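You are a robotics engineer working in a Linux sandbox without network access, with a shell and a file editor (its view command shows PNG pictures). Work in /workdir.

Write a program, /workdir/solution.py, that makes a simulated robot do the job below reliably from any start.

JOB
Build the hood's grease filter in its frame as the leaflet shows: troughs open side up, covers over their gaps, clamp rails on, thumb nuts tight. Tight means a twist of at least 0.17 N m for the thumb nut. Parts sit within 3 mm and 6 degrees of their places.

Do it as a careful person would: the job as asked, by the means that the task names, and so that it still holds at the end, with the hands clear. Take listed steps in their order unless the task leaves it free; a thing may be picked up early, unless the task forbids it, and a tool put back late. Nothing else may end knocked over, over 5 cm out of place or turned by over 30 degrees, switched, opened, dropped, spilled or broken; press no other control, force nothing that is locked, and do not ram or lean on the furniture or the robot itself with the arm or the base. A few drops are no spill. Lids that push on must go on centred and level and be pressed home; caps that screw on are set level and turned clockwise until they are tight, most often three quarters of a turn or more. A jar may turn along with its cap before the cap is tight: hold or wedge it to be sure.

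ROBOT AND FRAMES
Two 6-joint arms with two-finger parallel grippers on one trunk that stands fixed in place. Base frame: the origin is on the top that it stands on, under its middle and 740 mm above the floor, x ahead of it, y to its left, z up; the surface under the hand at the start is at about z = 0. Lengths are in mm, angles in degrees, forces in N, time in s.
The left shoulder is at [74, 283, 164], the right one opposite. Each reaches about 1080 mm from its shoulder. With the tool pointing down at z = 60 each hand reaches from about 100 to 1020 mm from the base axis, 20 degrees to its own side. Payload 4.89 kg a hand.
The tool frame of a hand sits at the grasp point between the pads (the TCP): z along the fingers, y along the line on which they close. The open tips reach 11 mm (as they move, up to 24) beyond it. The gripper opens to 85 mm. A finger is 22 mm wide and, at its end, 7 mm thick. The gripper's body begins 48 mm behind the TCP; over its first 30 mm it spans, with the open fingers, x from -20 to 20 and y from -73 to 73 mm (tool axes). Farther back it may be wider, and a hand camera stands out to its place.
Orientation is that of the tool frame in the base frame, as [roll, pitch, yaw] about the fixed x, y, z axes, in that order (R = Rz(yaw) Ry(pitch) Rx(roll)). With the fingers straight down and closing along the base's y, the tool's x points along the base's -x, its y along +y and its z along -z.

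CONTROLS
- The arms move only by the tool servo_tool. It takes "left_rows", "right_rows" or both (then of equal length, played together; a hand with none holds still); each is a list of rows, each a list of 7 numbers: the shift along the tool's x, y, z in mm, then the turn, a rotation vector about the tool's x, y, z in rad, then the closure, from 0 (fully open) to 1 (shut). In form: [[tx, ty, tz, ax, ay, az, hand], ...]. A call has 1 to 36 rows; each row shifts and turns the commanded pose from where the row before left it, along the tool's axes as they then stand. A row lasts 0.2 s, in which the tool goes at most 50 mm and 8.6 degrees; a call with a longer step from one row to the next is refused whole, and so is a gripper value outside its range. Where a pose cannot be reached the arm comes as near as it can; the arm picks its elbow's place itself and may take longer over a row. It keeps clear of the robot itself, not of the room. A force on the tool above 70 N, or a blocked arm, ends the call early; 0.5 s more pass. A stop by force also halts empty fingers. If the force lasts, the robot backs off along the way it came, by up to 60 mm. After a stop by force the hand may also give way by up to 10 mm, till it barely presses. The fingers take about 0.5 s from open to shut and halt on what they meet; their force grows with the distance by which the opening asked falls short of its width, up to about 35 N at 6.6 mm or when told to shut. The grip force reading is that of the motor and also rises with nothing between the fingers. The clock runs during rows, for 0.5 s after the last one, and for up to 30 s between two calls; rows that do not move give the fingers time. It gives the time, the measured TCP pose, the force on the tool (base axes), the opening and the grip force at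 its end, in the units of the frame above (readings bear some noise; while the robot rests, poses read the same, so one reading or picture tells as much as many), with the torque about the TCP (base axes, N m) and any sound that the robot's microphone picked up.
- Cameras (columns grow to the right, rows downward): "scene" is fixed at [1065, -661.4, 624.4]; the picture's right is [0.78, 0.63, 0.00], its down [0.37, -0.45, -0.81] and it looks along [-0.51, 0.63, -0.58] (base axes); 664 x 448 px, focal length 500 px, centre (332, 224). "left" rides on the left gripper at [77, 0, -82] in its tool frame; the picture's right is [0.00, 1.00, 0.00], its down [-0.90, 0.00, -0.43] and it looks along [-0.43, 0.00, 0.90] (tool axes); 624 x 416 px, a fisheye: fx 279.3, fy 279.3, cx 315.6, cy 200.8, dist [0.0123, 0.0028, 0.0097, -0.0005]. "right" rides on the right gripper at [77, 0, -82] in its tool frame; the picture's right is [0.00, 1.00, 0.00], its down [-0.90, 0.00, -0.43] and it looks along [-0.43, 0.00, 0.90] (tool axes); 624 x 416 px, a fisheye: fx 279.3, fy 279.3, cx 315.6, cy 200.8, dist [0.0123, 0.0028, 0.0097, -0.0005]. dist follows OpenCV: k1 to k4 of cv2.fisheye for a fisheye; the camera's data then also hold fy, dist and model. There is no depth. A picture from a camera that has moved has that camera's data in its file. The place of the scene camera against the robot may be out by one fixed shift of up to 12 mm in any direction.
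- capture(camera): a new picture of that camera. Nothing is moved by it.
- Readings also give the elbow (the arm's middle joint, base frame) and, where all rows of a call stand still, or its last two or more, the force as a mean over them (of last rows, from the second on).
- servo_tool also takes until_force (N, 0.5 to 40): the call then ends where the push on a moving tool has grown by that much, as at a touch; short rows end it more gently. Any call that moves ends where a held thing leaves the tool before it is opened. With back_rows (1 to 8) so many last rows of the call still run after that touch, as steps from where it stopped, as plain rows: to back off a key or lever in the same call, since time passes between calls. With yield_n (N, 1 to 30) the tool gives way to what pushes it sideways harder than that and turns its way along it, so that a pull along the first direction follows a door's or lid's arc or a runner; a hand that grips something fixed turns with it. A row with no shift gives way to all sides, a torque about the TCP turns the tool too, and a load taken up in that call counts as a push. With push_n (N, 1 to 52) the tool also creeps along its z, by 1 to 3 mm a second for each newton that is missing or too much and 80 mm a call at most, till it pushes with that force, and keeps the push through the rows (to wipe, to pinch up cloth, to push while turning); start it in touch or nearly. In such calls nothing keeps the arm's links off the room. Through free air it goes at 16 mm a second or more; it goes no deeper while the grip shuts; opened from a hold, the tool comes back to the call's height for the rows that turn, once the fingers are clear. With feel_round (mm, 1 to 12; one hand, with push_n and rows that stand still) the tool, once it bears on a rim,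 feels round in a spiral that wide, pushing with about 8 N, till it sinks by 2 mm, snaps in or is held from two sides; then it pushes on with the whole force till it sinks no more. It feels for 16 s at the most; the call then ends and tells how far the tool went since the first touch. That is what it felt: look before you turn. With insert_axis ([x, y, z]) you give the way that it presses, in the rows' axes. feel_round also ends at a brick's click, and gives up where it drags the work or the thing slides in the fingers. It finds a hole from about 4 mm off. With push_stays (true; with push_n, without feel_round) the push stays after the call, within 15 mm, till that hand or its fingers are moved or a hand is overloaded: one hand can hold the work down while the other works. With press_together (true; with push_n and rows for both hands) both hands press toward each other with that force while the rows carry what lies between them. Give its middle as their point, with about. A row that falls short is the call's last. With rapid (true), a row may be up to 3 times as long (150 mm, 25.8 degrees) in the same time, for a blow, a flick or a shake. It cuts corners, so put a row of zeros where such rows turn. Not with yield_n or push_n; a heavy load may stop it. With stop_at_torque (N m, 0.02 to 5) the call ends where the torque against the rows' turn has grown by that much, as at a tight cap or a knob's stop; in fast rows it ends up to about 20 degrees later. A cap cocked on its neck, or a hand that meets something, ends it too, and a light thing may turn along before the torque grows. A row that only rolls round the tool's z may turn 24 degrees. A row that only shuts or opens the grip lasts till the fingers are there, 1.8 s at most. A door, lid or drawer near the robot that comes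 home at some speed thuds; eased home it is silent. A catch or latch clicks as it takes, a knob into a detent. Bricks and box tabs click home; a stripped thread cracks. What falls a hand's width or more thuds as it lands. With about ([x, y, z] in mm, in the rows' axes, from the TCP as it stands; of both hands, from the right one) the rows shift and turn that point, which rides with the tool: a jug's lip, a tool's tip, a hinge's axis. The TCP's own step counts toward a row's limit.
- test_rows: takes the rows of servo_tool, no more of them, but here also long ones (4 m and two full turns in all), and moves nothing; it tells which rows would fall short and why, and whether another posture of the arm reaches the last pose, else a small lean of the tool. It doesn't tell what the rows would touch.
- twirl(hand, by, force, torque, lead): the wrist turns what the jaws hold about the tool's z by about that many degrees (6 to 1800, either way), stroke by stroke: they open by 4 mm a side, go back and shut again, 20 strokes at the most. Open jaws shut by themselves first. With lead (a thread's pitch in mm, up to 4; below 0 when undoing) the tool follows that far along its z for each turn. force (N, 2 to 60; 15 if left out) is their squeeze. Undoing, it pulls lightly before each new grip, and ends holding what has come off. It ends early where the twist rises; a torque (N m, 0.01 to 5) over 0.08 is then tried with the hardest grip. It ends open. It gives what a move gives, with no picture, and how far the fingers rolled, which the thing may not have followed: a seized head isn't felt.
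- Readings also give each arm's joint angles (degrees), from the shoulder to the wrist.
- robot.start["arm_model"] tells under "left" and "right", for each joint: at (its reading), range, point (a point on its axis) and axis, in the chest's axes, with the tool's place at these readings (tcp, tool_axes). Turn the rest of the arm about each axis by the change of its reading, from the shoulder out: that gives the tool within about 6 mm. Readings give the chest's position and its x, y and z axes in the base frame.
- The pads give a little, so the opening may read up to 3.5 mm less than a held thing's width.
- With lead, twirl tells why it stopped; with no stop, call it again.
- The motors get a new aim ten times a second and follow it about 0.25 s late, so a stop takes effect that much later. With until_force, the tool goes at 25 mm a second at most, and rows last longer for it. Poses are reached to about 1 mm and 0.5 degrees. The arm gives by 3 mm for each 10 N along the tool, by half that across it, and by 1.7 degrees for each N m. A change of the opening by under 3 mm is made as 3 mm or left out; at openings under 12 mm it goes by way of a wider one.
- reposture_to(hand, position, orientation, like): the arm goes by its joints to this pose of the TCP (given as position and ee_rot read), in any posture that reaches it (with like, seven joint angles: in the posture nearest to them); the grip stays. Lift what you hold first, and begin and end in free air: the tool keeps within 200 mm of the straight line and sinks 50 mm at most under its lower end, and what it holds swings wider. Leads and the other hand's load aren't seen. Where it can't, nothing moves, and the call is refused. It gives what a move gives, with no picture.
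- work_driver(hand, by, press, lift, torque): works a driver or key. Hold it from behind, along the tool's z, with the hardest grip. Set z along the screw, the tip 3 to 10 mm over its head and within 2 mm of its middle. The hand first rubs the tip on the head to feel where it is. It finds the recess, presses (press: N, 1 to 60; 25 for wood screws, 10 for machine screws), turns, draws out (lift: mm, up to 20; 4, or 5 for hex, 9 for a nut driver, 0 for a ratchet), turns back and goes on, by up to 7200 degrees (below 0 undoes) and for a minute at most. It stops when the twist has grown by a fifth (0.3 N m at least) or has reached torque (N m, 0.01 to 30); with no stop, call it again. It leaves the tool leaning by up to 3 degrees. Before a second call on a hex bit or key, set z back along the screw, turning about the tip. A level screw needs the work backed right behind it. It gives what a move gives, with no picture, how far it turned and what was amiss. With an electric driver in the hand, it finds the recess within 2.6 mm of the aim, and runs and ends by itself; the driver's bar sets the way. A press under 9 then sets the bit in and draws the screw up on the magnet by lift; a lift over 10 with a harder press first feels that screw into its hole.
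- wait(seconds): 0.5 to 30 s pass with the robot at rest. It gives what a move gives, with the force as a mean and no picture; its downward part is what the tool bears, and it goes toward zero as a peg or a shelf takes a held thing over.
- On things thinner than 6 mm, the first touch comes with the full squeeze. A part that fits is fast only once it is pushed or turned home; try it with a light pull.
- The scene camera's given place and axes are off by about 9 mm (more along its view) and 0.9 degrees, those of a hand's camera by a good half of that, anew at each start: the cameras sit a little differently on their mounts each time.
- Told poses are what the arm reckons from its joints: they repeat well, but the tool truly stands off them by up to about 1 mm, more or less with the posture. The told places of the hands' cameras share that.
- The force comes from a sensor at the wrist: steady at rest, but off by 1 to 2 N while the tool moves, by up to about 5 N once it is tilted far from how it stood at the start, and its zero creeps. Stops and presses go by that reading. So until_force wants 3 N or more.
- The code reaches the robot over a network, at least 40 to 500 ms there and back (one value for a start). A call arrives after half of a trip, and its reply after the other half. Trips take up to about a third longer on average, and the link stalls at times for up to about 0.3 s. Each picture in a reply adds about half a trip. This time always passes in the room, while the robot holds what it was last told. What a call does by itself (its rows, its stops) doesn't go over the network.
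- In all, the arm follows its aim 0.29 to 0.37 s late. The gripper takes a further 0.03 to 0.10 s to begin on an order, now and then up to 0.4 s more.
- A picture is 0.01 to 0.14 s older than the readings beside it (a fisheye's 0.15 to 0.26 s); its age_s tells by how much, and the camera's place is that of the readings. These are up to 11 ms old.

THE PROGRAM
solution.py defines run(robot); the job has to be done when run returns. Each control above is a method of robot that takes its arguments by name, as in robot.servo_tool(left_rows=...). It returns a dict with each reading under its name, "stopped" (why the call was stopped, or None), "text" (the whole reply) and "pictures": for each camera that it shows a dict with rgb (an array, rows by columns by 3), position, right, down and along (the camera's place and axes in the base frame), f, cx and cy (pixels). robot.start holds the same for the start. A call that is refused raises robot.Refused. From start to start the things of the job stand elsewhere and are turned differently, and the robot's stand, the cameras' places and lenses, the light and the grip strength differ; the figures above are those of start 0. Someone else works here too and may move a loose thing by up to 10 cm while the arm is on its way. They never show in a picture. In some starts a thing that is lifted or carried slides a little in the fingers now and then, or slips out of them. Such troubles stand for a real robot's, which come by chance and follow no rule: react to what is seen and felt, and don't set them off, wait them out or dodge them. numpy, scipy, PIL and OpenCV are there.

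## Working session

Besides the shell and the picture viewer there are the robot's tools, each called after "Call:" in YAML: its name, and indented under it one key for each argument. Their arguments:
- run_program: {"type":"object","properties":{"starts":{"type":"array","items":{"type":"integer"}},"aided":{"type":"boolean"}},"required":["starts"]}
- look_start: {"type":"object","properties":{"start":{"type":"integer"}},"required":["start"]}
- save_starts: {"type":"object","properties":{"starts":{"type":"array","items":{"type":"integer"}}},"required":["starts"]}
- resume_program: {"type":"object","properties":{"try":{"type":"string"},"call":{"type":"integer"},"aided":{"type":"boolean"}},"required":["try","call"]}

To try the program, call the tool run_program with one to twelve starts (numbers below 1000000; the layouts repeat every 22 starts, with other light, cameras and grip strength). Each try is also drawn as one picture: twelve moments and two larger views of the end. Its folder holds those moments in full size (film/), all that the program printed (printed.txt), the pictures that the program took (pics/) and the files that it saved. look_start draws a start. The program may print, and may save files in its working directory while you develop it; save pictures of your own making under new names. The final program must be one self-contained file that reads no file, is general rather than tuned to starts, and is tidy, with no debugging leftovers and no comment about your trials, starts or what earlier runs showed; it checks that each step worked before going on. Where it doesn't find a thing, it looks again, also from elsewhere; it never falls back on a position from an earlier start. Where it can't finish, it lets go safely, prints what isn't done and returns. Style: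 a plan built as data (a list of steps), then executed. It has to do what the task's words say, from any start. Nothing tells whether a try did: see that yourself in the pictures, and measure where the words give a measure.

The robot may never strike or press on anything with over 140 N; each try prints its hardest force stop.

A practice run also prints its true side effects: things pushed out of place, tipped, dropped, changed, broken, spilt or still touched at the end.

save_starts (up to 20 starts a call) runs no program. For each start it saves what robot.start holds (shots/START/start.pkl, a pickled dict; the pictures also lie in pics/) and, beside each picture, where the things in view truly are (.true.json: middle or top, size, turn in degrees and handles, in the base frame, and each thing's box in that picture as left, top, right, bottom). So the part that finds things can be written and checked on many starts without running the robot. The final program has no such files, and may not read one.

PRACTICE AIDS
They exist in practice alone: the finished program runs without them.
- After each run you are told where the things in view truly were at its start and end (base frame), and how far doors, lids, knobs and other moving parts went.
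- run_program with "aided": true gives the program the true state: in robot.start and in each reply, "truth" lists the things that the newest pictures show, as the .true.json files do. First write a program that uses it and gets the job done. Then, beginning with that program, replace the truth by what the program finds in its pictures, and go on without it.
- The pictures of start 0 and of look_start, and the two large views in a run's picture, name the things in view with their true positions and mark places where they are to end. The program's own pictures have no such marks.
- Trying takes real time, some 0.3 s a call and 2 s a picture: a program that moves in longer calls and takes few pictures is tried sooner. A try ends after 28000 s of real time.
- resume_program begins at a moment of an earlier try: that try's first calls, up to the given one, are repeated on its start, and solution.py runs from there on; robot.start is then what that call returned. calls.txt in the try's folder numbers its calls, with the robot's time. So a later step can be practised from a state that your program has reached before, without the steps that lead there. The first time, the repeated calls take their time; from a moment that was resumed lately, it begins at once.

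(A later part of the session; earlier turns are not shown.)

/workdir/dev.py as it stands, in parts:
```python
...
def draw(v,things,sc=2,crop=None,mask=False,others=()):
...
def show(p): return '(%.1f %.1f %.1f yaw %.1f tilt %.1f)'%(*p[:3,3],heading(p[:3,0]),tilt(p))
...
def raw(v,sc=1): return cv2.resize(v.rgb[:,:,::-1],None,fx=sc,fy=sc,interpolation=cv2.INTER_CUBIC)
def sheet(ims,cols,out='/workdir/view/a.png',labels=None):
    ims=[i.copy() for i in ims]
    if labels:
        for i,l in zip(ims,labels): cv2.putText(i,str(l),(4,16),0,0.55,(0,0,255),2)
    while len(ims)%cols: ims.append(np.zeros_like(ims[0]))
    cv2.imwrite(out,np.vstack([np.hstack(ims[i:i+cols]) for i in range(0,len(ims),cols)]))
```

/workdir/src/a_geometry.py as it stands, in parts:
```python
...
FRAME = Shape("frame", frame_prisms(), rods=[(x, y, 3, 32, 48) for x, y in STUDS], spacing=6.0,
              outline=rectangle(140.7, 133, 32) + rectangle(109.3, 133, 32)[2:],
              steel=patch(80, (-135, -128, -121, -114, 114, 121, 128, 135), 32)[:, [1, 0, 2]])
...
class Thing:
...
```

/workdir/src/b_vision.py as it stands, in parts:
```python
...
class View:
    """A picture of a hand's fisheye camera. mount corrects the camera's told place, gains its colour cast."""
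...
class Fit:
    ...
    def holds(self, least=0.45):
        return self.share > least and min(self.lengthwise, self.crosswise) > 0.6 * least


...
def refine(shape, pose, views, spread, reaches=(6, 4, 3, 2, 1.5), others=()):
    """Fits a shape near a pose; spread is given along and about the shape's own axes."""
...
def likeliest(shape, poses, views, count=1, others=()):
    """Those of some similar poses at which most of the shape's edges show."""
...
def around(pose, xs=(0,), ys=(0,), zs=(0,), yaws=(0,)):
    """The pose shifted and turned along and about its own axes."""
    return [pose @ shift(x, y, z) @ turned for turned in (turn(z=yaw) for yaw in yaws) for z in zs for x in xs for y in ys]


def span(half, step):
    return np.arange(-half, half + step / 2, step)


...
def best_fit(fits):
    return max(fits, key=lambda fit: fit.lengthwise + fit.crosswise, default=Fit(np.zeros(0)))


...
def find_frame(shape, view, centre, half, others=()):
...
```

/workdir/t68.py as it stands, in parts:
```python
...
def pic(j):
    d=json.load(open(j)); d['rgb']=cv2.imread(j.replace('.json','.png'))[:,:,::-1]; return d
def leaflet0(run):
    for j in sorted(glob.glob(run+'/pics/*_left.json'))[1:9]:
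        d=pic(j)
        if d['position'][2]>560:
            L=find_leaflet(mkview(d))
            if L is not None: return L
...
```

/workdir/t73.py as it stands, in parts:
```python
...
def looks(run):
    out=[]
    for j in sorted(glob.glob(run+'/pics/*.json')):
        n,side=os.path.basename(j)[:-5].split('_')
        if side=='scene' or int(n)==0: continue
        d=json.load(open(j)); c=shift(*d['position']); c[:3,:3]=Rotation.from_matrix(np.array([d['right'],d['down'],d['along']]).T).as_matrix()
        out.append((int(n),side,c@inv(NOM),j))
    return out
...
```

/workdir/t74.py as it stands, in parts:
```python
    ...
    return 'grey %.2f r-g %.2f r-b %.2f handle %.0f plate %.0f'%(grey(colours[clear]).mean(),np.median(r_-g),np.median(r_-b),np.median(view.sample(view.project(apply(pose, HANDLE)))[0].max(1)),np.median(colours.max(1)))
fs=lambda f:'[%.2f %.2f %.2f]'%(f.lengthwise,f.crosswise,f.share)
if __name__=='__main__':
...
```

```bash
cd /workdir; ls runs/030_start5513/pics | head -80; cat t73.py; cat t78.py; cat t79.py; cat dev.py
```

```text
000_left.json
000_left.png
000_right.json
000_right.png
000_scene.json
000_scene.png
003_left.json
003_left.png
006_left.json
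006_left.png
008_left.json
008_left.png
011_left.json
011_left.png
013_left.json
013_left.png
016_left.json
016_left.png
019_left.json
019_left.png
021_left.json
021_left.png
024_left.json
024_left.png
027_left.json
027_left.png
029_left.json
029_left.png
032_left.json
032_left.png
035_left.json
035_left.png
037_left.json
037_left.png
040_left.json
040_left.png
043_left.json
043_left.png
045_left.json
045_left.png
048_left.json
048_left.png
051_left.json
051_left.png
053_left.json
053_left.png
056_left.json
056_left.png
059_left.json
059_left.png
061_left.json
061_left.png
064_left.json
064_left.png
067_left.json
067_left.png
069_left.json
069_left.png
072_left.json
072_left.png
075_left.json
075_left.png
077_left.json
077_left.png
080_left.json
080_left.png
from t68 import *
def looks(run):
    out=[]
    for j in sorted(glob.glob(run+'/pics/*.json')):
        n,side=os.path.basename(j)[:-5].split('_')
        if side=='scene' or int(n)==0: continue
        d=json.load(open(j)); c=shift(*d['position']); c[:3,:3]=Rotation.from_matrix(np.array([d['right'],d['down'],d['along']]).T).as_matrix()
        out.append((int(n),side,c@inv(NOM),j))
    return out
if __name__=='__main__':
    run='runs/'+sys.argv[1]
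    for n,side,tool,j in looks(run)[:int(sys.argv[2])]:
        y,sw=yaw_and_swing(tool); print(n,side,tool[:3,3].round(1),'yaw %.1f swing %s'%(y,sw.round(1)[:2]))
from t74 import *
from multiprocessing import Pool
def setup3(run):
    Ls=looks(run); M={}; F=None; S={}
    for side in ('left','right'):
        ls=[l for l in Ls if l[1]==side]
        for i in range(1,len(ls)-1):
            if abs(ls[i][2][2,3]-220)<4 and abs(ls[i+1][2][2,3]-300)<4:
                vs=[View(pic(l[3]),np.eye(4),l[2],85) for l in ls[i-1:i+2]]
                p=find_frame(FRAME,vs[0],(480,40),200)
                m=None if p is None else calibrate(vs,FRAME,p)
                if m is not None:
                    M[side],F=m; S[side]=([l[0] for l in ls[i-1:i+2]],F); break
    return F,M,S
def one(run):
    cv2.setNumThreads(1)
    try: return run,setup3(run)
    except Exception as e: return run,None
if __name__=='__main__':
    runs=sorted(glob.glob('runs/01[1-9]_*')+glob.glob('runs/02[0178]_*'))
    runs=[r for r in runs if len(glob.glob(r+'/pics/*.json'))>20]
    R_=dict(Pool(2).map(one,runs)); pickle.dump(R_,open('setups3.pkl','wb'))
    for r,x in R_.items(): print(r, x and len(x[1]), x and x[0] is not None and show(x[0]))
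from t74 import *
from multiprocessing import Pool
SET=pickle.load(open('setups3.pkl','rb'))
def viewer(run):
    F,M,S=SET[run]; D={l[0]:l for l in looks(run)}
    def V(n,w=52):
        l=D[n]; v=View(pic(l[3]),M[l[1]],l[2],w); v.rgb=pic(l[3])['rgb']; v.tool=l[2]; return v
    return V,F,D
def peers(run):
    """the leaning looks at troughs in the frame: n, frame pose, seat y, earlier seats"""
    V,F,D=viewer(run); out=[]; done=[]; lastframe=None
    for n,l in D.items():
        y,sw=yaw_and_swing(l[2])
        if norm(l[2][:3,3]-[470,40,345])<5 and n>SET[run][2]['right'][0][-1]: lastframe=n
        if 22<norm(sw)<28 and 90<l[2][2,3]<110:
            v=V(n); mid=(l[2]@inv(TROUGHS.grip)@shift(z=-75))[:3,3]
            def fit(F):
                loc=apply(inv(F),mid); sy=min((-90,-30,30,90),key=lambda s:abs(s-loc[1]))
                if norm(loc[:2]-[0,sy])>15: return None
                sh=FRAME
                for yy in done:
                    if yy!=sy: sh=sh.holding(TROUGH,shift(0,yy,3))
                o=[Thing(TROUGH,F@shift(0,sy,3))]
                near = likeliest(sh, around(F, span(8, 2), span(8, 2), yaws=span(2, 1)), [v], 2, o)
                ff = best_fit(refine(sh, pose, [v], FLAT, (4, 3, 2, 1.5), o) for pose in near)
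                return (ff.pose,sy) if ff.holds(0.5) else None
            r=fit(F)
            if r is None and lastframe:
                p=find_frame(FRAME,V(lastframe,85),(480,40),200)
                if p is not None:
                    if p[:3,0]@F[:3,0]<0: p=p@turn(z=180)
                    r=fit(p)
            if r is None: continue
            F=r[0]; out.append((n,F,r[1],[d for d in done if d!=r[1]]))
            if r[1] not in done: done.append(r[1])
    return out
def one(run):
    cv2.setNumThreads(1); return run,peers(run)
if __name__=='__main__':
    R_=dict(Pool(2).map(one,[r for r in SET if SET[r]])); pickle.dump(R_,open('peers.pkl','wb'))
    print({r[5:]:len(x) for r,x in R_.items()})
import sys,glob,json,pickle,time,os
src=''.join(open(f).read() for f in sorted(glob.glob('/workdir/src/[a-z]_*.py')))
exec(compile(src,'sol','exec'))
np.set_printoptions(suppress=True,linewidth=200,precision=2)
from mont import mont
NOM=np.eye(4);NOM[:3,:3]=np.array([[0,1,0],[-.9027,0,-.4304],[-.4304,0,.9027]]).T;NOM[:3,3]=77,0,-81.8
def mkview(pic,mount=np.eye(4),width=85):
    v=View(pic,mount,np.eye(4),width); return View(pic,mount,v.told@inv(NOM),width)
def pk(f,mount=np.eye(4),width=None):
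    r=pickle.load(open(f,'rb')); h,p=list(r['pictures'].items())[0]
    v=mkview(p,mount,width or r.get(h+'_width',85)); v.truth=r.get('truth',[]); v.hand=h; return v
def draw(v,things,sc=2,crop=None,mask=False,others=()):
    im=v.image.clip(0,255).astype(np.uint8)[:,:,::-1].copy()
    if mask: im[v.clear==0,0]=140
    im=cv2.resize(im,None,fx=sc,fy=sc,interpolation=cv2.INTER_CUBIC)
    for k,t in enumerate(things):
        P,_=v.visible(t.shape,inv(v.pose)@t.pose,[o for o in list(things)+list(others) if o is not t])
        if len(P):
          for u in (v.project(apply(t.pose,P))+.5)*sc-.5: cv2.circle(im,(int(round(u[0])),int(round(u[1]))),0 if sc>3 else 1,[(0,0,255),(255,0,0),(255,0,255),(0,160,0)][k%4],-1)
    return im if crop is None else im[max(0,crop[1]*sc):crop[3]*sc,max(0,crop[0]*sc):crop[2]*sc]
def show(p): return '(%.1f %.1f %.1f yaw %.1f tilt %.1f)'%(*p[:3,3],heading(p[:3,0]),tilt(p))
def truth(s):
    T={}
    for f in glob.glob(f'/workdir/shots/{s%22}/pics/*.true.json'):
        t=json.load(open(f)); t=t if isinstance(t,list) else t.get('things',t)
        for x in t:
            if 'centre' in x: T[(x['name'],tuple(x['centre']))]=x
    return list(T.values())
RUNS={int(d.split('start')[1]):d for d in sorted(glob.glob('/workdir/runs/00[78]_*'))}
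SH={s.name:s for s in (FRAME,TROUGH,COVER,RAIL,NUT)}
def lv(run,n,blank=True):
    d=pickle.load(open(glob.glob(f'/workdir/runs/{run}')[0]+'/v%03d.pkl'%n,'rb')); p=dict(d['pic']); p['rgb']=cv2.imdecode(d['png'],1)
    v=View(p,np.eye(4) if d['mount'] is None else d['mount'],d['tool'],d['width']); v.d=d; v.rgb=p['rgb']; v.truth=d['truth'] or []
    sh=FRAME
    for nme,q in d['built']: sh=sh.holding(SH[nme],q)
    v.frame=None if d['frame'] is None else Thing(sh,d['frame'])
    v.held=d['load'] and Thing(SH[d['load'][0]],d['tool']@d['load'][1])
    v.loose=[Thing(SH[a],b) for a,b in d['loose']]
    return v
def raw(v,sc=1): return cv2.resize(v.rgb[:,:,::-1],None,fx=sc,fy=sc,interpolation=cv2.INTER_CUBIC)
def sheet(ims,cols,out='/workdir/view/a.png',labels=None):
    ims=[i.copy() for i in ims]
    if labels:
        for i,l in zip(ims,labels): cv2.putText(i,str(l),(4,16),0,0.55,(0,0,255),2)
    while len(ims)%cols: ims.append(np.zeros_like(ims[0]))
    cv2.imwrite(out,np.vstack([np.hstack(ims[i:i+cols]) for i in range(0,len(ims),cols)]))
```

View /workdir/runs/030_start5513/film.png

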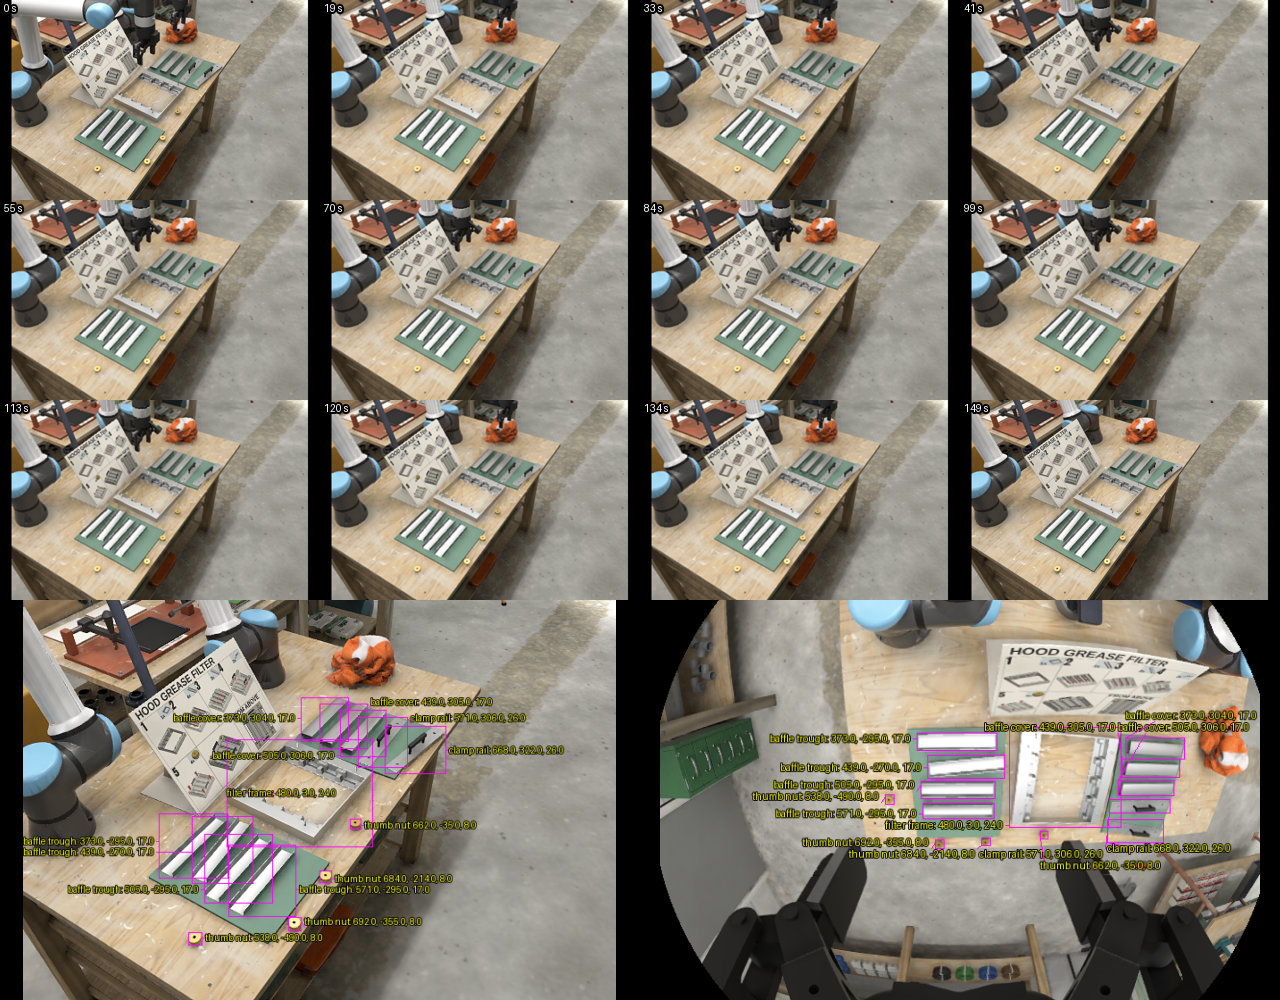

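```bash
cd /workdir; cat t74.py | head -20; cat t68.py; cat > t89.py <<'E'
from t74 import *
run='runs/030_start5513'
Ls=looks(run)
for l in Ls[:9]: print(l[0],l[1],l[2][:3,3].round(1))
for k in (0,3,6):
    vs=[View(pic(l[3]),np.eye(4),l[2],85) for l in Ls[k:k+3]]
    p=find_frame(FRAME,vs[0],(480,40),200); print(show(p))
    ims=[]
    for view in vs:
        near = likeliest(FRAME, around(p, span(30, 3), span(30, 3), span(18, 6)), [view], 4)
        fits=[refine(FRAME, pose, [view], [8, 8, 8, 1, 1, 1.5]) for pose in near]
        for f in fits: print('  ',show(f.pose),'%.2f %.2f %.2f'%(f.lengthwise,f.crosswise,f.share))
        b=best_fit(fits); print(b.holds(0.5))
        ims.append(draw(view,[Thing(FRAME,b.pose)],1))
    sheet(ims,2)
E
python3 t89.py
```

```text
from t73 import *
import dev; dev.note=lambda *a:None
def setup(run):
    Ls=looks(run); M={}; F=None
    for side in ('left','right'):
        ls=[l for l in Ls if l[1]==side][:3]; vs=[View(pic(l[3]),np.eye(4),l[2],85) for l in ls]
        p=find_frame(FRAME,vs[0],(480,40),200); m=calibrate(vs,FRAME,p); M[side],F=m
    D={l[0]:l for l in Ls}
    def V(n,w=52):
        l=D[n]; v=View(pic(l[3]),M[l[1]],l[2],w); v.rgb=pic(l[3])['rgb']; return v
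    return V,F,M
def cols(shape,pose,view):
    colours, clear = view.sample(view.project(apply(pose, shape.steel)))
    r_,g,b=np.log(colours[clear]+8).T
    return 'grey %.2f r-g %.2f r-b %.2f handle %.0f plate %.0f'%(grey(colours[clear]).mean(),np.median(r_-g),np.median(r_-b),np.median(view.sample(view.project(apply(pose, HANDLE)))[0].max(1)),np.median(colours.max(1)))
fs=lambda f:'[%.2f %.2f %.2f]'%(f.lengthwise,f.crosswise,f.share)
if __name__=='__main__':
    V,F,M=setup('runs/028_start4409'); print(show(F)); fr=Thing(FRAME,F); ims=[]
    seat=min(TROUGHS.seats,key=lambda s:norm((F@s)[:2,3]-[575,11]))
    for ns in ((53,),(53,55),(63,),(63,65)):
from t7 import *
import json
sift=cv2.SIFT_create(contrastThreshold=0.02)
def pic(j):
    d=json.load(open(j)); d['rgb']=cv2.imread(j.replace('.json','.png'))[:,:,::-1]; return d
def leaflet0(run):
    for j in sorted(glob.glob(run+'/pics/*_left.json'))[1:9]:
        d=pic(j)
        if d['position'][2]>560:
            L=find_leaflet(mkview(d))
            if L is not None: return L
def moves(run):
    c=json.load(open(run+'/pics/000_scene.json')); fs=sorted(glob.glob(run+'/film/*'))
    rd=lambda f:cv2.resize(cv2.imread(f,0),None,fx=2,fy=2,interpolation=cv2.INTER_CUBIC)
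    a=rd(fs[0]); k=a.shape[1]/(2*c['cx']); Rm=np.array([c['right'],c['down'],c['along']]).T; eye=np.array(c['position'],float)
    ray=lambda p:np.c_[(p/k-[c['cx'],c['cy']])/c['f'],np.ones(len(p))]@Rm.T
    L=leaflet0(run); Pn=L@turn(x=60); ka,da=sift.detectAndCompute(a,None); out=[]
    for f in fs[1:]:
        kb,db=sift.detectAndCompute(rd(f),None)
        m=[x for x,y in cv2.BFMatcher().knnMatch(da,db,k=2) if x.distance<0.7*y.distance]
        pa,pb=np.array([ka[x.queryIdx].pt for x in m]),np.array([kb[x.trainIdx].pt for x in m])
        ra=ray(pa); A_=eye+ra*((Pn[:3,3]-eye)@Pn[:3,2]/(ra@Pn[:3,2]))[:,None]; loc=apply(inv(Pn),A_)
        ok=(abs(loc[:,0])<195)&(loc[:,1]>20)&(loc[:,1]<290)
        A_,rb=A_[ok],ray(pb[ok]); B=eye+rb*((A_[:,2]-eye[2])/rb[:,2])[:,None]
        if ok.sum()<12: out.append('?'); continue
        M,inl=cv2.estimateAffinePartial2D(A_[:,:2].astype(np.float32),B[:,:2].astype(np.float32),ransacReprojThreshold=4)
        mid=apply(L,[0,85,0])[:2]; d=M[:,:2]@mid+M[:,2]-mid
        out.append('%s:%.0f/%.0f'%(f.split('_')[-1][:-5],norm(d),np.degrees(np.arctan2(M[1,0],M[0,0]))))
    print(run[-4:],show(L),' '.join(out),d.round())
if __name__=='__main__':
    for run in sorted(glob.glob('runs/'+sys.argv[1]+'_*')): moves(run)
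3 left [510.5 299.8 299.7]
6 left [482.4  -7.5 220. ]
8 left [442.9   9.6 299.9]
11 left [509.1 299.5 299.3]
13 left [483.8  -7.4 218.2]
16 left [443.7  10.  299.7]
19 left [509.4 299.4 299.8]
21 left [482.6  -7.4 219.5]
24 left [442.8  10.1 299.5]
(482.9 -1.2 0.0 yaw 87.8 tilt 0.0)
   (482.9 -1.7 -7.5 yaw 87.7 tilt 0.3) 0.58 0.55 0.56
   (482.9 -1.1 -6.8 yaw 87.7 tilt 0.2) 0.58 0.55 0.56
   (482.9 -1.7 -7.5 yaw 87.7 tilt 0.3) 0.58 0.55 0.56
   (482.9 -1.1 -6.8 yaw 87.7 tilt 0.2) 0.58 0.55 0.56
True
   (475.6 -1.2 -3.3 yaw 87.8 tilt 0.3) 0.76 0.66 0.68
   (475.6 -1.2 -3.3 yaw 87.8 tilt 0.3) 0.76 0.66 0.68
   (475.6 -1.2 -3.2 yaw 87.9 tilt 0.3) 0.75 0.66 0.68
   (475.6 -1.2 -3.2 yaw 87.9 tilt 0.3) 0.76 0.66 0.67
True
   (476.3 6.9 -3.2 yaw 87.8 tilt 0.1) 0.63 0.27 0.34
   (476.3 6.9 -3.8 yaw 87.9 tilt 0.1) 0.65 0.27 0.34
   (476.3 6.9 -3.8 yaw 87.9 tilt 0.1) 0.64 0.27 0.34
   (476.3 6.8 -3.2 yaw 87.8 tilt 0.1) 0.63 0.27 0.34
False
(482.7 -1.3 0.0 yaw 87.7 tilt 0.0)
   (482.7 -1.3 -6.9 yaw 87.7 tilt 0.2) 0.54 0.54 0.54
   (482.7 -1.9 -7.7 yaw 87.7 tilt 0.4) 0.52 0.54 0.54
   (482.7 -1.1 -6.7 yaw 87.7 tilt 0.2) 0.55 0.54 0.54
   (482.8 -1.9 -7.7 yaw 87.7 tilt 0.4) 0.52 0.54 0.54
True
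   (475.5 -1.3 -3.8 yaw 87.8 tilt 0.3) 0.87 0.71 0.74
   (475.5 -1.3 -3.7 yaw 87.8 tilt 0.3) 0.87 0.71 0.74
   (475.5 -1.3 -3.8 yaw 87.8 tilt 0.3) 0.86 0.71 0.74
   (475.5 -1.3 -3.7 yaw 87.8 tilt 0.3) 0.86 0.71 0.74
True
   (476.2 7.1 -4.3 yaw 87.9 tilt 0.1) 0.76 0.37 0.44
   (476.2 7.0 -3.9 yaw 87.9 tilt 0.1) 0.76 0.37 0.44
   (476.2 7.0 -3.9 yaw 87.9 tilt 0.1) 0.78 0.37 0.44
   (476.1 7.0 -4.3 yaw 87.9 tilt 0.1) 0.75 0.37 0.44
False
(482.7 -1.1 0.0 yaw 87.8 tilt 0.0)
   (482.7 -1.2 -6.3 yaw 87.8 tilt 0.1) 0.70 0.63 0.64
   (482.8 -1.8 -7.2 yaw 87.8 tilt 0.2) 0.62 0.62 0.62
   (482.8 -1.8 -7.2 yaw 87.8 tilt 0.2) 0.62 0.62 0.62
   (482.8 -1.2 -6.4 yaw 87.8 tilt 0.1) 0.68 0.63 0.64
True
   (475.4 -1.1 -3.3 yaw 87.9 tilt 0.3) 0.59 0.53 0.54
   (475.4 -1.1 -3.3 yaw 87.9 tilt 0.3) 0.58 0.53 0.54
   (475.4 -1.1 -3.2 yaw 87.9 tilt 0.2) 0.57 0.53 0.54
   (475.5 -1.1 -3.2 yaw 87.9 tilt 0.2) 0.58 0.53 0.54
True
   (476.2 6.6 -3.3 yaw 87.8 tilt 0.1) 0.73 0.34 0.41
   (476.2 6.6 -3.7 yaw 87.8 tilt 0.1) 0.73 0.34 0.41
   (476.2 6.6 -3.3 yaw 87.8 tilt 0.1) 0.74 0.33 0.41
   (476.2 6.6 -3.7 yaw 87.8 tilt 0.1) 0.72 0.34 0.41
False
```

```bash
cd /workdir; cat > t90.py <<'E'
from t74 import *
run='runs/030_start5513'
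Ls=looks(run)
k=0
vs=[View(pic(l[3]),np.eye(4),l[2],85) for l in Ls[k:k+3]]
p=find_frame(FRAME,vs[0],(480,40),200); print(show(p))
view=vs[2]; view.rgb=pic(Ls[2][3])['rgb']
near = likeliest(FRAME, around(p, span(30, 3), span(30, 3), span(18, 6)), [view], 4)
b=best_fit([refine(FRAME, pose, [view], [8, 8, 8, 1, 1, 1.5]) for pose in near])
sheet([raw(view,2),draw(view,[Thing(FRAME,b.pose)],2)],1)
E
python3 t90.py
```

```text
(482.9 -1.2 0.0 yaw 87.8 tilt 0.0)
```

View /workdir/view/a.png

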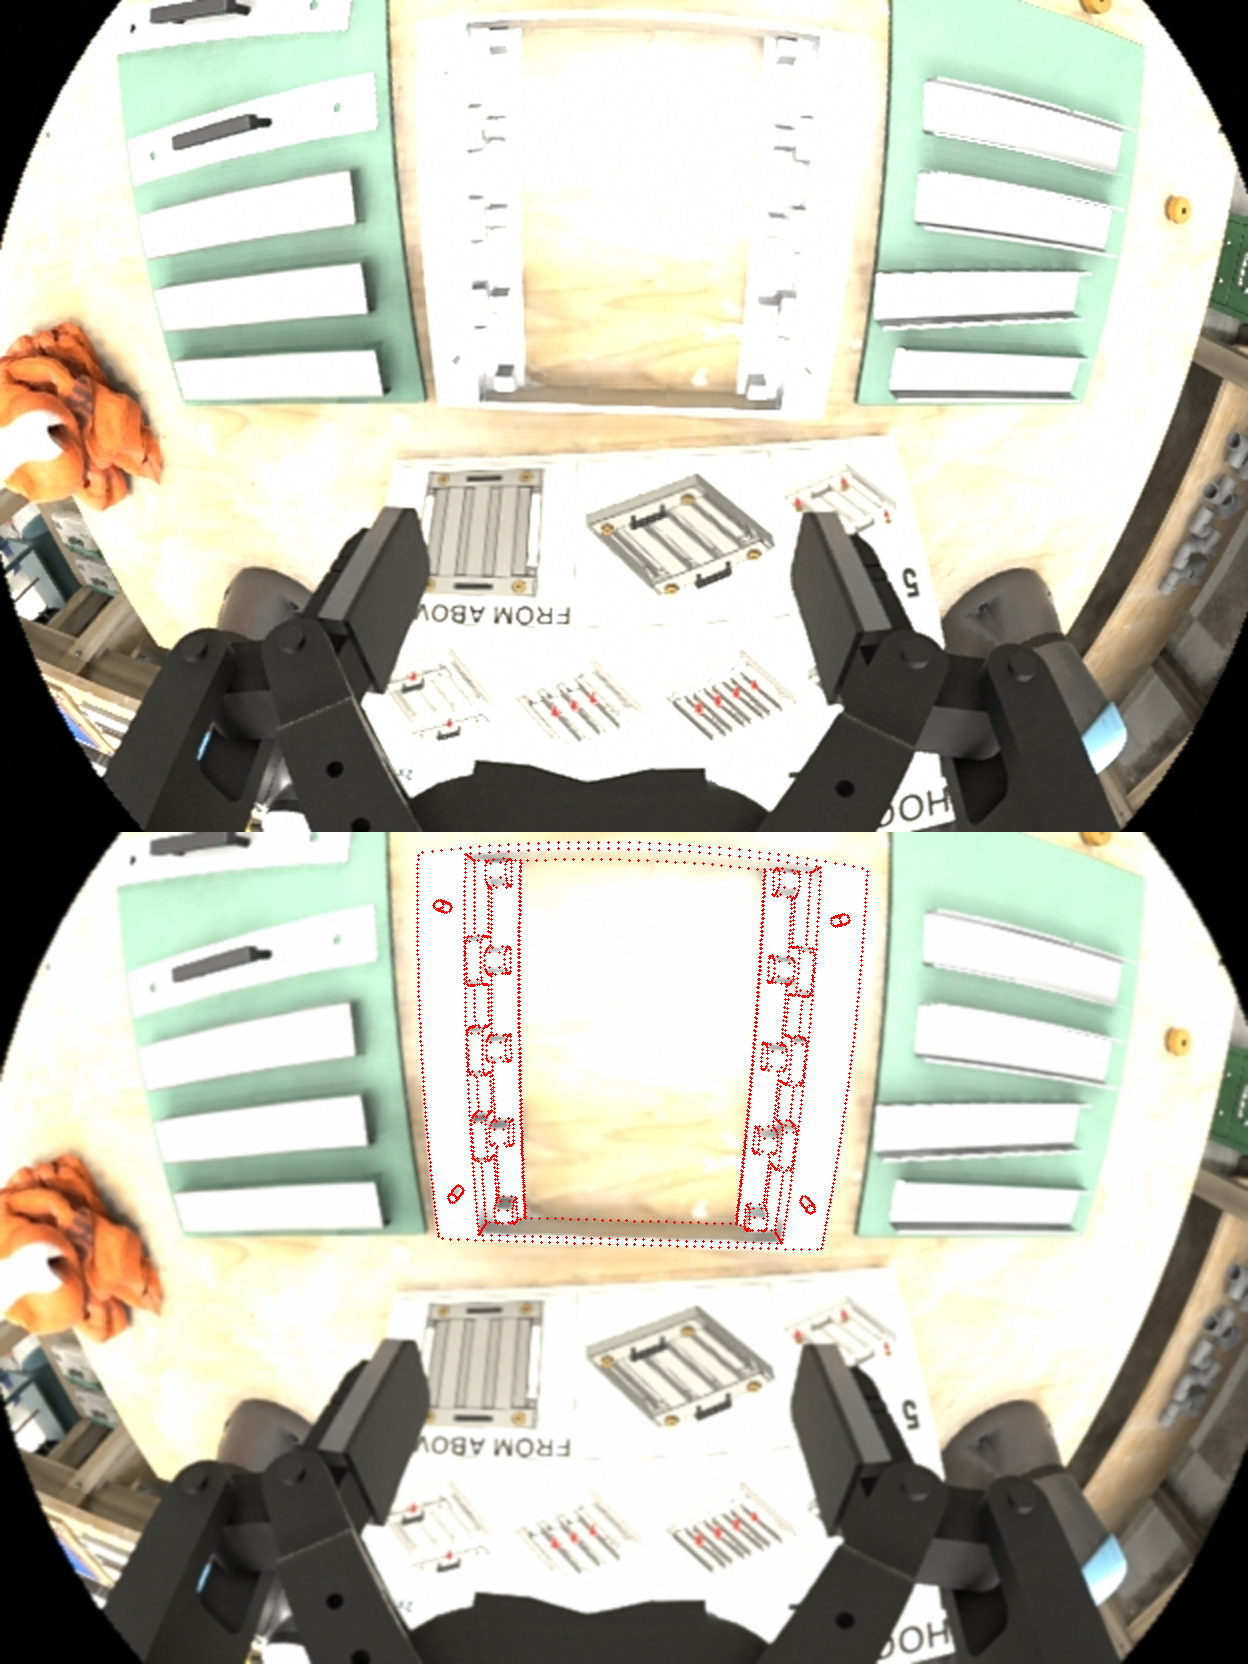

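```bash
cd /workdir; cat t64.py | cut -c1-220 | head -40; cat t65.py; cat t67.py; python3 t68.py 030 2>&1 | tail -14
```

```text
import numpy as np
D={
3300:"506 15 95|415 8 95;476 14 95;595 23 95;535 17 95|446 9 -85;566 19 95;506 15 -85|497 135 5;515 -105 -175|401 128;590 144;421 -114;611 -97",
3303:"449 -5 175|442 -94 175;452 25 175;447 -34 175;457 85 175|444 -64 175;449 -5 175;454 56 -5|329 6 -94;569 -16 85|337 101;320 -89;578 79;561 -110",
3305:"486 105 91|395 103 91;576 106 91;516 105 90;456 104 91|485 105 91;546 105 91;426 104 91|489 -16 1;485 225 1|389 224;583 -15;393 -18;579 227",
3306:"437 16 0|437 -13 180;437 107 180;437 -74 180;437 46 180|436 76 0;437 16 180;437 -44 180|557 17 90;316 17 90|316 111;316 -79;558 111;558 -79",
3307:"518 9 93|429 4 93;549 11 93;608 14 93;489 7 93|459 5 -87;518 9 93;578 12 93|512 130 3;524 -111 -177|430 -117;417 125;620 -106;606 135",
3308:"465 96 89|375 97 89;435 96 89;556 94 89;496 95 89|405 96 -91;525 94 89;465 97 89|462 -25 179;468 216 -1|368 -24;372 218;562 215;558 -27",
3310:"464 14 93|373 10 93;434 13 92;554 18 92;494 15 93|465 15 -87;405 11 93;523 17 93|470 -106 -178;459 135 3|553 140;363 130;564 -102;375 -111",
3312:"500 57 87|410 60 87;471 58 87;590 53 87;530 55 -93|441 59 -93;560 53 87;501 56 87|495 -64 177;507 178 -3|411 182;601 173;589 -69;400 -59",
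3315:"471 44 -90|381 45 89;501 43 89;561 43 90;440 44 90|471 43 -91;531 44 90;411 44 -91|470 -78 179;473 165 0|375 -76;567 164;565 -78;377 166",
3316:"464 14 3|460 104 -177;464 44 -178;466 -16 -177;469 -76 3|462 74 3;465 13 -177;467 -47 -177|344 9 -87;584 20 93|581 115;590 -75;339 103;348 -87",
3318:"455 17 94|424 15 94;485 19 94;545 24 -86;365 12 94|396 13 -86;455 18 -86;515 21 -86|465 -102 4;446 138 4|558 -97;352 131;541 144;369 -110",
3319:"449 8 85|359 15 85;478 5 85;538 0 85;418 10 85|389 13 -94;448 8 -95;508 3 -95|439 -112 -5;458 128 -5|364 136;533 -121;344 -105;553 120"}
S=[[(0,y) for y in(-90,-30,30,90)],[(0,y) for y in(-60,0,60)],[(121,0),(-121,0)],[(x,y) for x in(121,-121) for y in(95,-95)]]
for s,t in D.items():
    f,*gs=t.split('|'); x,y,a=map(float,f.split()); c,si=np.cos(np.radians(a)),np.sin(np.radians(a)); out=[];ang=0
    for k,(g,seats) in enumerate(zip(gs,S)):
        used=set();m=0
        for p in g.split(';'):
            p=list(map(float,p.split())); d=np.array([c*(p[0]-x)+si*(p[1]-y),-si*(p[0]-x)+c*(p[1]-y)])
            e=np.linalg.norm(np.array(seats)-d,axis=1); used.add(e.argmin()); m=max(m,e.min())
            if k<3: ang=max(ang,abs((p[2]-a-90*(k==2)+90)%180-90))
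        out.append('%.1f%s'%(m,'' if len(used)==len(seats) else ' MISSING'))
    print(s,'worst mm trough/cover/rail/nut',out,'deg',ang)
import cv2,glob,numpy as np
for part,runs in enumerate((sorted(glob.glob('runs/027_*'))[:6],sorted(glob.glob('runs/027_*'))[6:])):
    rows=[]
    for r in runs:
        fs=sorted(glob.glob(r+'/film/*')); a,b=cv2.imread(fs[0]),cv2.imread(fs[-1])
        ims=[cv2.resize(i[20:380,90:610],(416,288),interpolation=cv2.INTER_AREA) for i in (a,b)]
        cv2.putText(ims[0],r[-4:],(4,18),0,0.6,(0,0,255),2); rows.append(np.hstack(ims))
    cv2.imwrite('view/end%d.png'%part,np.vstack([np.hstack(rows[i:i+2]) for i in (0,2,4)]))
import cv2,glob,numpy as np,json
ims=[]
for r in sorted(glob.glob('runs/027_*')):
    js=sorted(glob.glob(r+'/pics/*_left.json')); best=None
    for j in js:
        d=json.load(open(j))
        if int(j.split('/')[-1][:3])>60 and abs(d['position'][2]-427)<15 and abs(d['position'][1]-40)<15: best=j;break
    i=cv2.imread(best.replace('.json','.png'))[20:280,150:480]; i=cv2.resize(i,None,fx=1.25,fy=1.25,interpolation=cv2.INTER_CUBIC)
    cv2.putText(i,r[-4:],(4,18),0,0.6,(0,0,255),2); ims.append(i)
cv2.imwrite('view/tr.png',np.vstack([np.hstack(ims[i:i+4]) for i in (0,4,8)]))
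5502 (292.7 -44.2 0.0 yaw 93.8 tilt 0.0) 60:1/-0 98:1/0 162:0/-0 228:1/-1 361:0/0 502:0/0 730:0/-0 860:16/3 1069:18/3 1253:16/3 1498:17/4 [17. -1.]
5504 (283.0 -23.6 0.0 yaw 82.7 tilt 0.0) 48:0/0 89:0/-0 126:0/-0 180:1/0 250:2/0 349:2/0 481:2/-0 661:5/1 776:23/4 907:23/4 1046:23/4 [23.  4.]
5505 (287.8 78.5 0.0 yaw 94.8 tilt 0.0) 48:8/-2 88:8/-2 128:8/-2 178:8/-2 249:8/-2 391:43/-11 544:44/-10 714:43/-10 834:43/-10 975:44/-10 1100:15/-8 [ 8. 12.]
5508 (271.8 121.5 0.0 yaw 89.7 tilt 0.0) 47:1/0 87:1/-0 144:1/-0 208:1/0 291:26/-5 404:32/-7 568:38/-8 741:38/-8 918:38/-8 1075:38/-8 1251:7/-8 [7. 3.]
5509 (286.1 -10.1 0.0 yaw 88.6 tilt 0.0) 47:0/0 84:0/0 121:0/-0 172:1/-0 245:0/0 354:0/-0 492:0/-0 680:0/-0 799:0/0 938:2/0 1065:1/0 [1. 0.]
5511 (313.2 51.6 0.0 yaw 86.5 tilt 0.0) 51:0/0 104:0/-0 145:0/-0 205:0/-0 288:0/0 448:0/0 618:0/0 763:0/-0 893:0/-0 1099:0/0 1261:0/0 [ 0. -0.]
Traceback (most recent call last):
  File "/workdir/t68.py", line 31, in <module>
    for run in sorted(glob.glob('runs/'+sys.argv[1]+'_*')): moves(run)
                                                            ~~~~~^^^^^
  File "/workdir/t68.py", line 17, in moves
    L=leaflet0(run); Pn=L@turn(x=60); ka,da=sift.detectAndCompute(a,None); out=[]
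                        ~^~~~~~~~~~~
ValueError: matmul: Input operand 0 does not have enough dimensions (has 0, gufunc core with signature (n?,k),(k,m?)->(n?,m?) requires 1)
```

```bash
cd /workdir; cat > t91.py <<'E'
from t74 import *
import collections
for run in sorted(glob.glob('runs/02[78]_*')+glob.glob('runs/030_*')):
    out=[]
    for side in ('left','right'):
        ls=[l for l in looks(run) if l[1]==side]
        s=[]
        for l in ls[:3]+ls[3::12]:
            im=cv2.imread(l[3].replace('.json','.png'))[20:300,100:520]
            s.append((im.min(2)>=250).mean())
        if s: out.append('%s first %s  med %.2f max %.2f'%(side,np.round(s[:3],2),np.median(s),max(s)))
    print(run[5:],' | '.join(out))
E
python3 t91.py
```

```text
027_start3300 left first [0.   0.   0.01]  med 0.00 max 0.01 | right first [0.11 0.07 0.11]  med 0.08 max 0.11
027_start3303 left first [0.   0.02 0.  ]  med 0.01 max 0.23 | right first [0.   0.03 0.08]  med 0.08 max 0.15
027_start3305 left first [0.04 0.02 0.05]  med 0.04 max 0.18 | right first [0.04 0.   0.  ]  med 0.00 max 0.04
027_start3306 left first [0.05 0.   0.03]  med 0.02 max 0.05 | right first [0.05 0.   0.  ]  med 0.00 max 0.13
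027_start3307 left first [0. 0. 0.]  med 0.00 max 0.23 | right first [0.06 0.05 0.11]  med 0.06 max 0.14
027_start3308 left first [0.01 0.01 0.01]  med 0.01 max 0.16 | right first [0. 0. 0.]  med 0.00 max 0.08
027_start3310 left first [0.08 0.   0.14]  med 0.14 max 0.19 | right first [0.   0.   0.03]  med 0.00 max 0.03
027_start3312 left first [0.   0.   0.02]  med 0.00 max 0.02 | right first [0.07 0.04 0.1 ]  med 0.05 max 0.10
027_start3315 left first [0.   0.06 0.07]  med 0.00 max 0.17 | right first [0.12 0.07 0.13]  med 0.09 max 0.19
027_start3316 left first [0.   0.09 0.01]  med 0.00 max 0.09 | right first [0.06 0.   0.  ]  med 0.00 max 0.06
027_start3318 left first [0.06 0.06 0.08]  med 0.06 max 0.08 | right first [0. 0. 0.]  med 0.00 max 0.00
027_start3319 left first [0.09 0.06 0.02]  med 0.03 max 0.09 | right first [0.06 0.04 0.07]  med 0.06 max 0.17
028_start4401 left first [0.   0.03 0.12]  med 0.03 max 0.12 | right first [0.02 0.   0.  ]  med 0.00 max 0.09
028_start4402 left first [0.12 0.03 0.13]  med 0.07 max 0.25 | right first [0.1  0.   0.04]  med 0.02 max 0.10
028_start4404 left first [0.07 0.02 0.1 ]  med 0.05 max 0.21 | right first [0.06 0.02 0.  ]  med 0.00 max 0.06
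028_start4405 left first [0.01 0.06 0.11]  med 0.09 max 0.16 | right first [0.07 0.08 0.14]  med 0.08 max 0.14
028_start4408 left first [0.07 0.06 0.11]  med 0.08 max 0.22 | right first [0.   0.02 0.  ]  med 0.00 max 0.06
028_start4409 left first [0.16 0.14 0.18]  med 0.15 max 0.18 | right first [0. 0. 0.]  med 0.00 max 0.03
028_start4411 left first [0.   0.02 0.09]  med 0.06 max 0.21 | right first [0.   0.03 0.08]  med 0.02 max 0.29
028_start4413 left first [0. 0. 0.]  med 0.00 max 0.00 | right first [0. 0. 0.]  med 0.00 max 0.11
028_start4414 left first [0.09 0.   0.05]  med 0.05 max 0.25 | right first [0.1  0.04 0.09]  med 0.05 max 0.12
028_start4417 left first [0. 0. 0.]  med 0.00 max 0.00 | right first [0.09 0.01 0.04]  med 0.01 max 0.21
028_start4420 left first [0.   0.05 0.  ]  med 0.00 max 0.05 | right first [0.1  0.04 0.12]  med 0.06 max 0.12
028_start4421 left first [0.09 0.1  0.  ]  med 0.00 max 0.10 | right first [0.1  0.   0.12]  med 0.08 max 0.17
030_start5500 left first [0. 0. 0.]  med 0.00 max 0.00 | right first [0.05 0.01 0.  ]  med 0.01 max 0.07
030_start5502 left first [0.09 0.03 0.  ]  med 0.04 max 0.17 | right first [0.11 0.03 0.1 ]  med 0.03 max 0.11
030_start5504 left first [0. 0. 0.]  med 0.00 max 0.00 | right first [0.   0.01 0.  ]  med 0.00 max 0.08
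030_start5505 left first [0.05 0.04 0.07]  med 0.05 max 0.08 | right first [0.11 0.12 0.13]  med 0.04 max 0.13
030_start5508 left first [0.   0.07 0.  ]  med 0.01 max 0.07 | right first [0.06 0.05 0.13]  med 0.06 max 0.20
030_start5509 left first [0.09 0.01 0.1 ]  med 0.08 max 0.10 | right first [0. 0. 0.]  med 0.00 max 0.00
030_start5511 left first [0.02 0.02 0.06]  med 0.03 max 0.10 | right first [0. 0. 0.]  med 0.00 max 0.05
030_start5513 left first [0.37 0.28 0.44]  med 0.35 max 0.44
030_start5515 left first [0.14 0.11 0.14]  med 0.14 max 0.30 | right first [0.12 0.07 0.11]  med 0.10 max 0.16
030_start5517 left first [0.11 0.09 0.12]  med 0.10 max 0.14 | right first [0. 0. 0.]  med 0.00 max 0.00
030_start5519 left first [0. 0. 0.]  med 0.00 max 0.00 | right first [0. 0. 0.]  med 0.00 max 0.00
030_start5521 left first [0.   0.01 0.1 ]  med 0.01 max 0.10 | right first [0.   0.02 0.12]  med 0.06 max 0.16
```

```bash
cd /workdir; python3 - <<'E'
import re
s=open('t68.py').read()
s=s.replace("L=leaflet0(run); Pn","L=leaflet0(run)\n    if L is None: return print(run,'no leaflet look')\n    Pn")
open('t68.py','w').write(s)
t=open('t64.py').read()
D='''D={
5500:"505 15 95|475 12 95;415 7 95;594 23 95;535 17 95|446 10 -85;506 15 -85;565 20 95|495 135 5;516 -104 -175|400 127;589 144;422 -114;611 -97",
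5502:"470 11 89|379 13 89;439 11 89;560 9 89;500 10 89|409 11 -91;469 10 -91;529 9 -91|468 -110 -1;472 131 -1|567 130;377 133;563 -112;373 -109",
5504:"488 6 95|398 -1 95;457 3 95;577 15 95;518 9 95|428 0 -85;488 6 -85;547 10 95|499 -114 -175;478 126 5|403 -123;592 -107;572 135;383 118",
5505:"486 106 91|456 106 91;395 105 91;576 107 91;516 106 91|485 106 -89;426 105 91;545 108 91|488 -14 1;484 227 1|389 226;583 -13;393 -16;579 229",
5508:"464 96 89|374 99 89;434 97 88;554 95 89;494 96 89|405 97 -91;524 94 89;464 96 88|461 -25 179;467 217 -1|366 -22;372 219;562 215;556 -27",
5509:"485 10 90|515 10 90;395 10 90;575 11 90;455 10 90|485 9 -90;544 10 90;424 10 90|486 -111 0;484 130 0|389 131;580 -111;390 -111;579 131",
5511:"495 109 90|465 109 90;525 109 90;584 109 90;404 110 90|494 109 90;554 108 90;434 109 90|496 -11 0;494 230 0|590 230;400 -12;400 230;590 -12",
5515:"470 46 -91|380 48 89;440 47 89;560 45 89;501 46 89|410 47 -91;470 45 -91;530 45 90|469 -75 180;472 167 -1|377 168;374 -74;564 -76;567 166",
5517:"469 -1 86|379 5 86;439 1 86;559 -8 86;498 -4 85|469 -1 86;529 -6 86;410 4 86|477 118 -4;460 -121 -4|365 -115;383 127;573 112;554 -129",
5519:"448 6 85|359 14 85;417 8 85;477 3 85;538 -1 85|387 10 -95;448 6 -95;507 1 -95|438 -114 -5;459 126 -5|553 119;532 -123;343 -107;363 134",
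5521:"454 -35 86|363 -28 86;424 -33 87;543 -41 86;484 -37 -94|453 -34 -93;394 -30 -94;514 -38 -94|461 86 -4;447 -155 -3|367 92;351 -149;556 80;541 -162"}
'''
open('t92.py','w').write('import numpy as np\n'+D+t[t.index('S=[['):])
E
python3 t92.py; python3 t68.py 030 | cut -c1-200; python3 t73.py 030_start5508 400 | awk '$2=="right"' | sed -n 28,60p
```

```text
5500 worst mm trough/cover/rail/nut ['0.7', '1.0', '1.6', '1.1'] deg 0
5502 worst mm trough/cover/rail/nut ['1.1', '1.5', '1.0', '0.7'] deg 0
5504 worst mm trough/cover/rail/nut ['1.3', '1.5', '0.8', '1.4'] deg 0
5505 worst mm trough/cover/rail/nut ['1.2', '1.4', '1.0', '0.7'] deg 0
5508 worst mm trough/cover/rail/nut ['1.4', '1.0', '0.9', '1.6'] deg 1.0
5509 worst mm trough/cover/rail/nut ['1.0', '1.0', '1.4', '1.0'] deg 0
5511 worst mm trough/cover/rail/nut ['1.4', '1.4', '1.4', '0.0'] deg 0
5515 worst mm trough/cover/rail/nut ['1.1', '1.0', '1.1', '1.3'] deg 1.0
5517 worst mm trough/cover/rail/nut ['1.3', '1.2', '1.8', '1.5'] deg 1.0
5519 worst mm trough/cover/rail/nut ['1.3', '1.7', '0.8', '1.2'] deg 0
5521 worst mm trough/cover/rail/nut ['1.4', '1.4', '1.6', '1.5'] deg 1.0
5500 (279.2 65.7 0.0 yaw 83.9 tilt 0.0) 53:0/0 91:0/-0 136:0/-0 189:0/-0 273:0/-0 377:0/-0 523:5/-1 725:5/-1 856:5/-1 1000:5/-1 1133:5/-1 [5. 0.]
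5502 (292.7 -44.2 0.0 yaw 93.8 tilt 0.0) 60:1/-0 98:1/0 162:0/-0 228:1/-1 361:0/0 502:0/0 730:0/-0 860:16/3 1069:18/3 1253:16/3 1498:17/4 [17. -1.]
5504 (283.0 -23.6 0.0 yaw 82.7 tilt 0.0) 48:0/0 89:0/-0 126:0/-0 180:1/0 250:2/0 349:2/0 481:2/-0 661:5/1 776:23/4 907:23/4 1046:23/4 [23.  4.]
5505 (287.8 78.5 0.0 yaw 94.8 tilt 0.0) 48:8/-2 88:8/-2 128:8/-2 178:8/-2 249:8/-2 391:43/-11 544:44/-10 714:43/-10 834:43/-10 975:44/-10 1100:15/-8 [ 8. 12.]
5508 (271.8 121.5 0.0 yaw 89.7 tilt 0.0) 47:1/0 87:1/-0 144:1/-0 208:1/0 291:26/-5 404:32/-7 568:38/-8 741:38/-8 918:38/-8 1075:38/-8 1251:7/-8 [7. 3.]
5509 (286.1 -10.1 0.0 yaw 88.6 tilt 0.0) 47:0/0 84:0/0 121:0/-0 172:1/-0 245:0/0 354:0/-0 492:0/-0 680:0/-0 799:0/0 938:2/0 1065:1/0 [1. 0.]
5511 (313.2 51.6 0.0 yaw 86.5 tilt 0.0) 51:0/0 104:0/-0 145:0/-0 205:0/-0 288:0/0 448:0/0 618:0/0 763:0/-0 893:0/-0 1099:0/0 1261:0/0 [ 0. -0.]
runs/030_start5513 no leaflet look
5515 (286.1 31.2 0.0 yaw 84.1 tilt 0.0) 47:0/-0 84:0/0 106:0/0 157:0/0 224:0/0 315:1/-0 445:9/-0 612:9/-0 715:9/-0 842:9/-0 944:10/-0 [ 3. -9.]
5517 (277.0 -11.5 0.0 yaw 90.5 tilt 0.0) 42:0/-0 86:0/-0 145:1/-0 206:0/0 293:0/0 414:0/0 578:0/0 751:0/-0 930:10/2 1091:10/2 1232:12/3 [12.  4.]
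5519 (274.0 50.6 0.0 yaw 89.8 tilt 0.0) 45:1/0 81:0/0 121:1/0 171:1/0 236:1/0 330:350/-118 455:16/-3 625:16/-3 744:16/-3 871:16/-3 1007:15/-3 [15. -2.]
5521 (266.9 -59.2 0.0 yaw 86.8 tilt 0.0) 50:8/3 89:12/4 140:14/5 201:16/6 300:16/6 371:16/6 518:16/6 714:16/6 879:16/6 1028:19/10 1156:19/10 [ 13. -14.]
151 right [374.7  63.6  98.6] yaw -90.8 swing [25.4 -0.4]
285 right [ 349.9 -150.6  520.2] yaw 169.8 swing [1.9 9.8]
287 right [598.9   0.2 279.9] yaw 0.5 swing [  0.1 -10.1]
289 right [682.1 179.9 104.9] yaw 0.1 swing [-0.3 -0.6]
291 right [681.1 181.4 104.3] yaw 79.9 swing [0.2 0.6]
294 right [681.  182.4  45.3] yaw 79.9 swing [0.3 0.5]
299 right [471.   38.8 345. ] yaw 0.4 swing [ 0.1 -0.6]
301 right [599.7  -0.4 280.2] yaw 0.1 swing [ 0.1 -9.9]
303 right [ 510.2 -299.3  300.2] yaw 0.3 swing [-0.3  0.6]
305 right [470.7  39.7 345. ] yaw -0.2 swing [ 0.6 -0.1]
307 right [600.4   0.4 280.4] yaw 0.3 swing [ -0.  -10.2]
309 right [ 508.9 -299.9  299.7] yaw -0.2 swing [ 0.1 -0.6]
311 right [468.5  39.1 345.1] yaw 0.3 swing [0.6 0.1]
314 right [647.  246.1 105.3] yaw 15.1 swing [-0.7  0.1]
316 right [647.1 247.3 104.8] yaw -64.9 swing [ 0.6 -0.3]
318 right [641.  248.4  46.4] yaw -60.1 swing [-1.  -8.3]
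323 right [526.  -19.7 106.7] yaw 166.3 swing [-0.4 -0.5]
325 right [557.1 -25.9  97. ] yaw 166.3 swing [0.5 1.3]
388 right [558.1 -26.2 104.5] yaw 175.3 swing [-0.5 -0.3]
390 right [557.7 -26.4 104.2] yaw 95.2 swing [ 0.1 -0.6]
392 right [644.5  20.7 105. ] yaw 94.7 swing [-0.6  0. ]
395 right [644.7  20.2 104.9] yaw 175.1 swing [0.6 0.2]
398 right [644.5  21.1  45.8] yaw -179.6 swing [0.5 0.3]
407 right [332.2 -21.1 107.7] yaw 177.4 swing [-0.7 -0.1]
409 right [367.1 -23.4  96.4] yaw 176.3 swing [-0.  -1.2]
481 right [367.3 -22.9 105.5] yaw 175.0 swing [ 0.2 -0.6]
483 right [367.1 -22.4 105. ] yaw 95.3 swing [ 0.4 -0.5]
486 right [ 690.1 -253.6  103.7] yaw 55.4 swing [0.  0.6]
488 right [ 689.9 -253.9  104.5] yaw 134.7 swing [ 0.7 -0. ]
491 right [ 692.2 -255.2   46. ] yaw 150.4 swing [-0.1 -0.7]
499 right [529.  213.4 108.7] yaw -177.9 swing [0.5 0.4]
501 right [561.7 214.7  97.2] yaw -177.8 swing [ 0.2 -0.9]
558 right [561.3 214.5 105.2] yaw 175.2 swing [ 0.6 -0.1]
```

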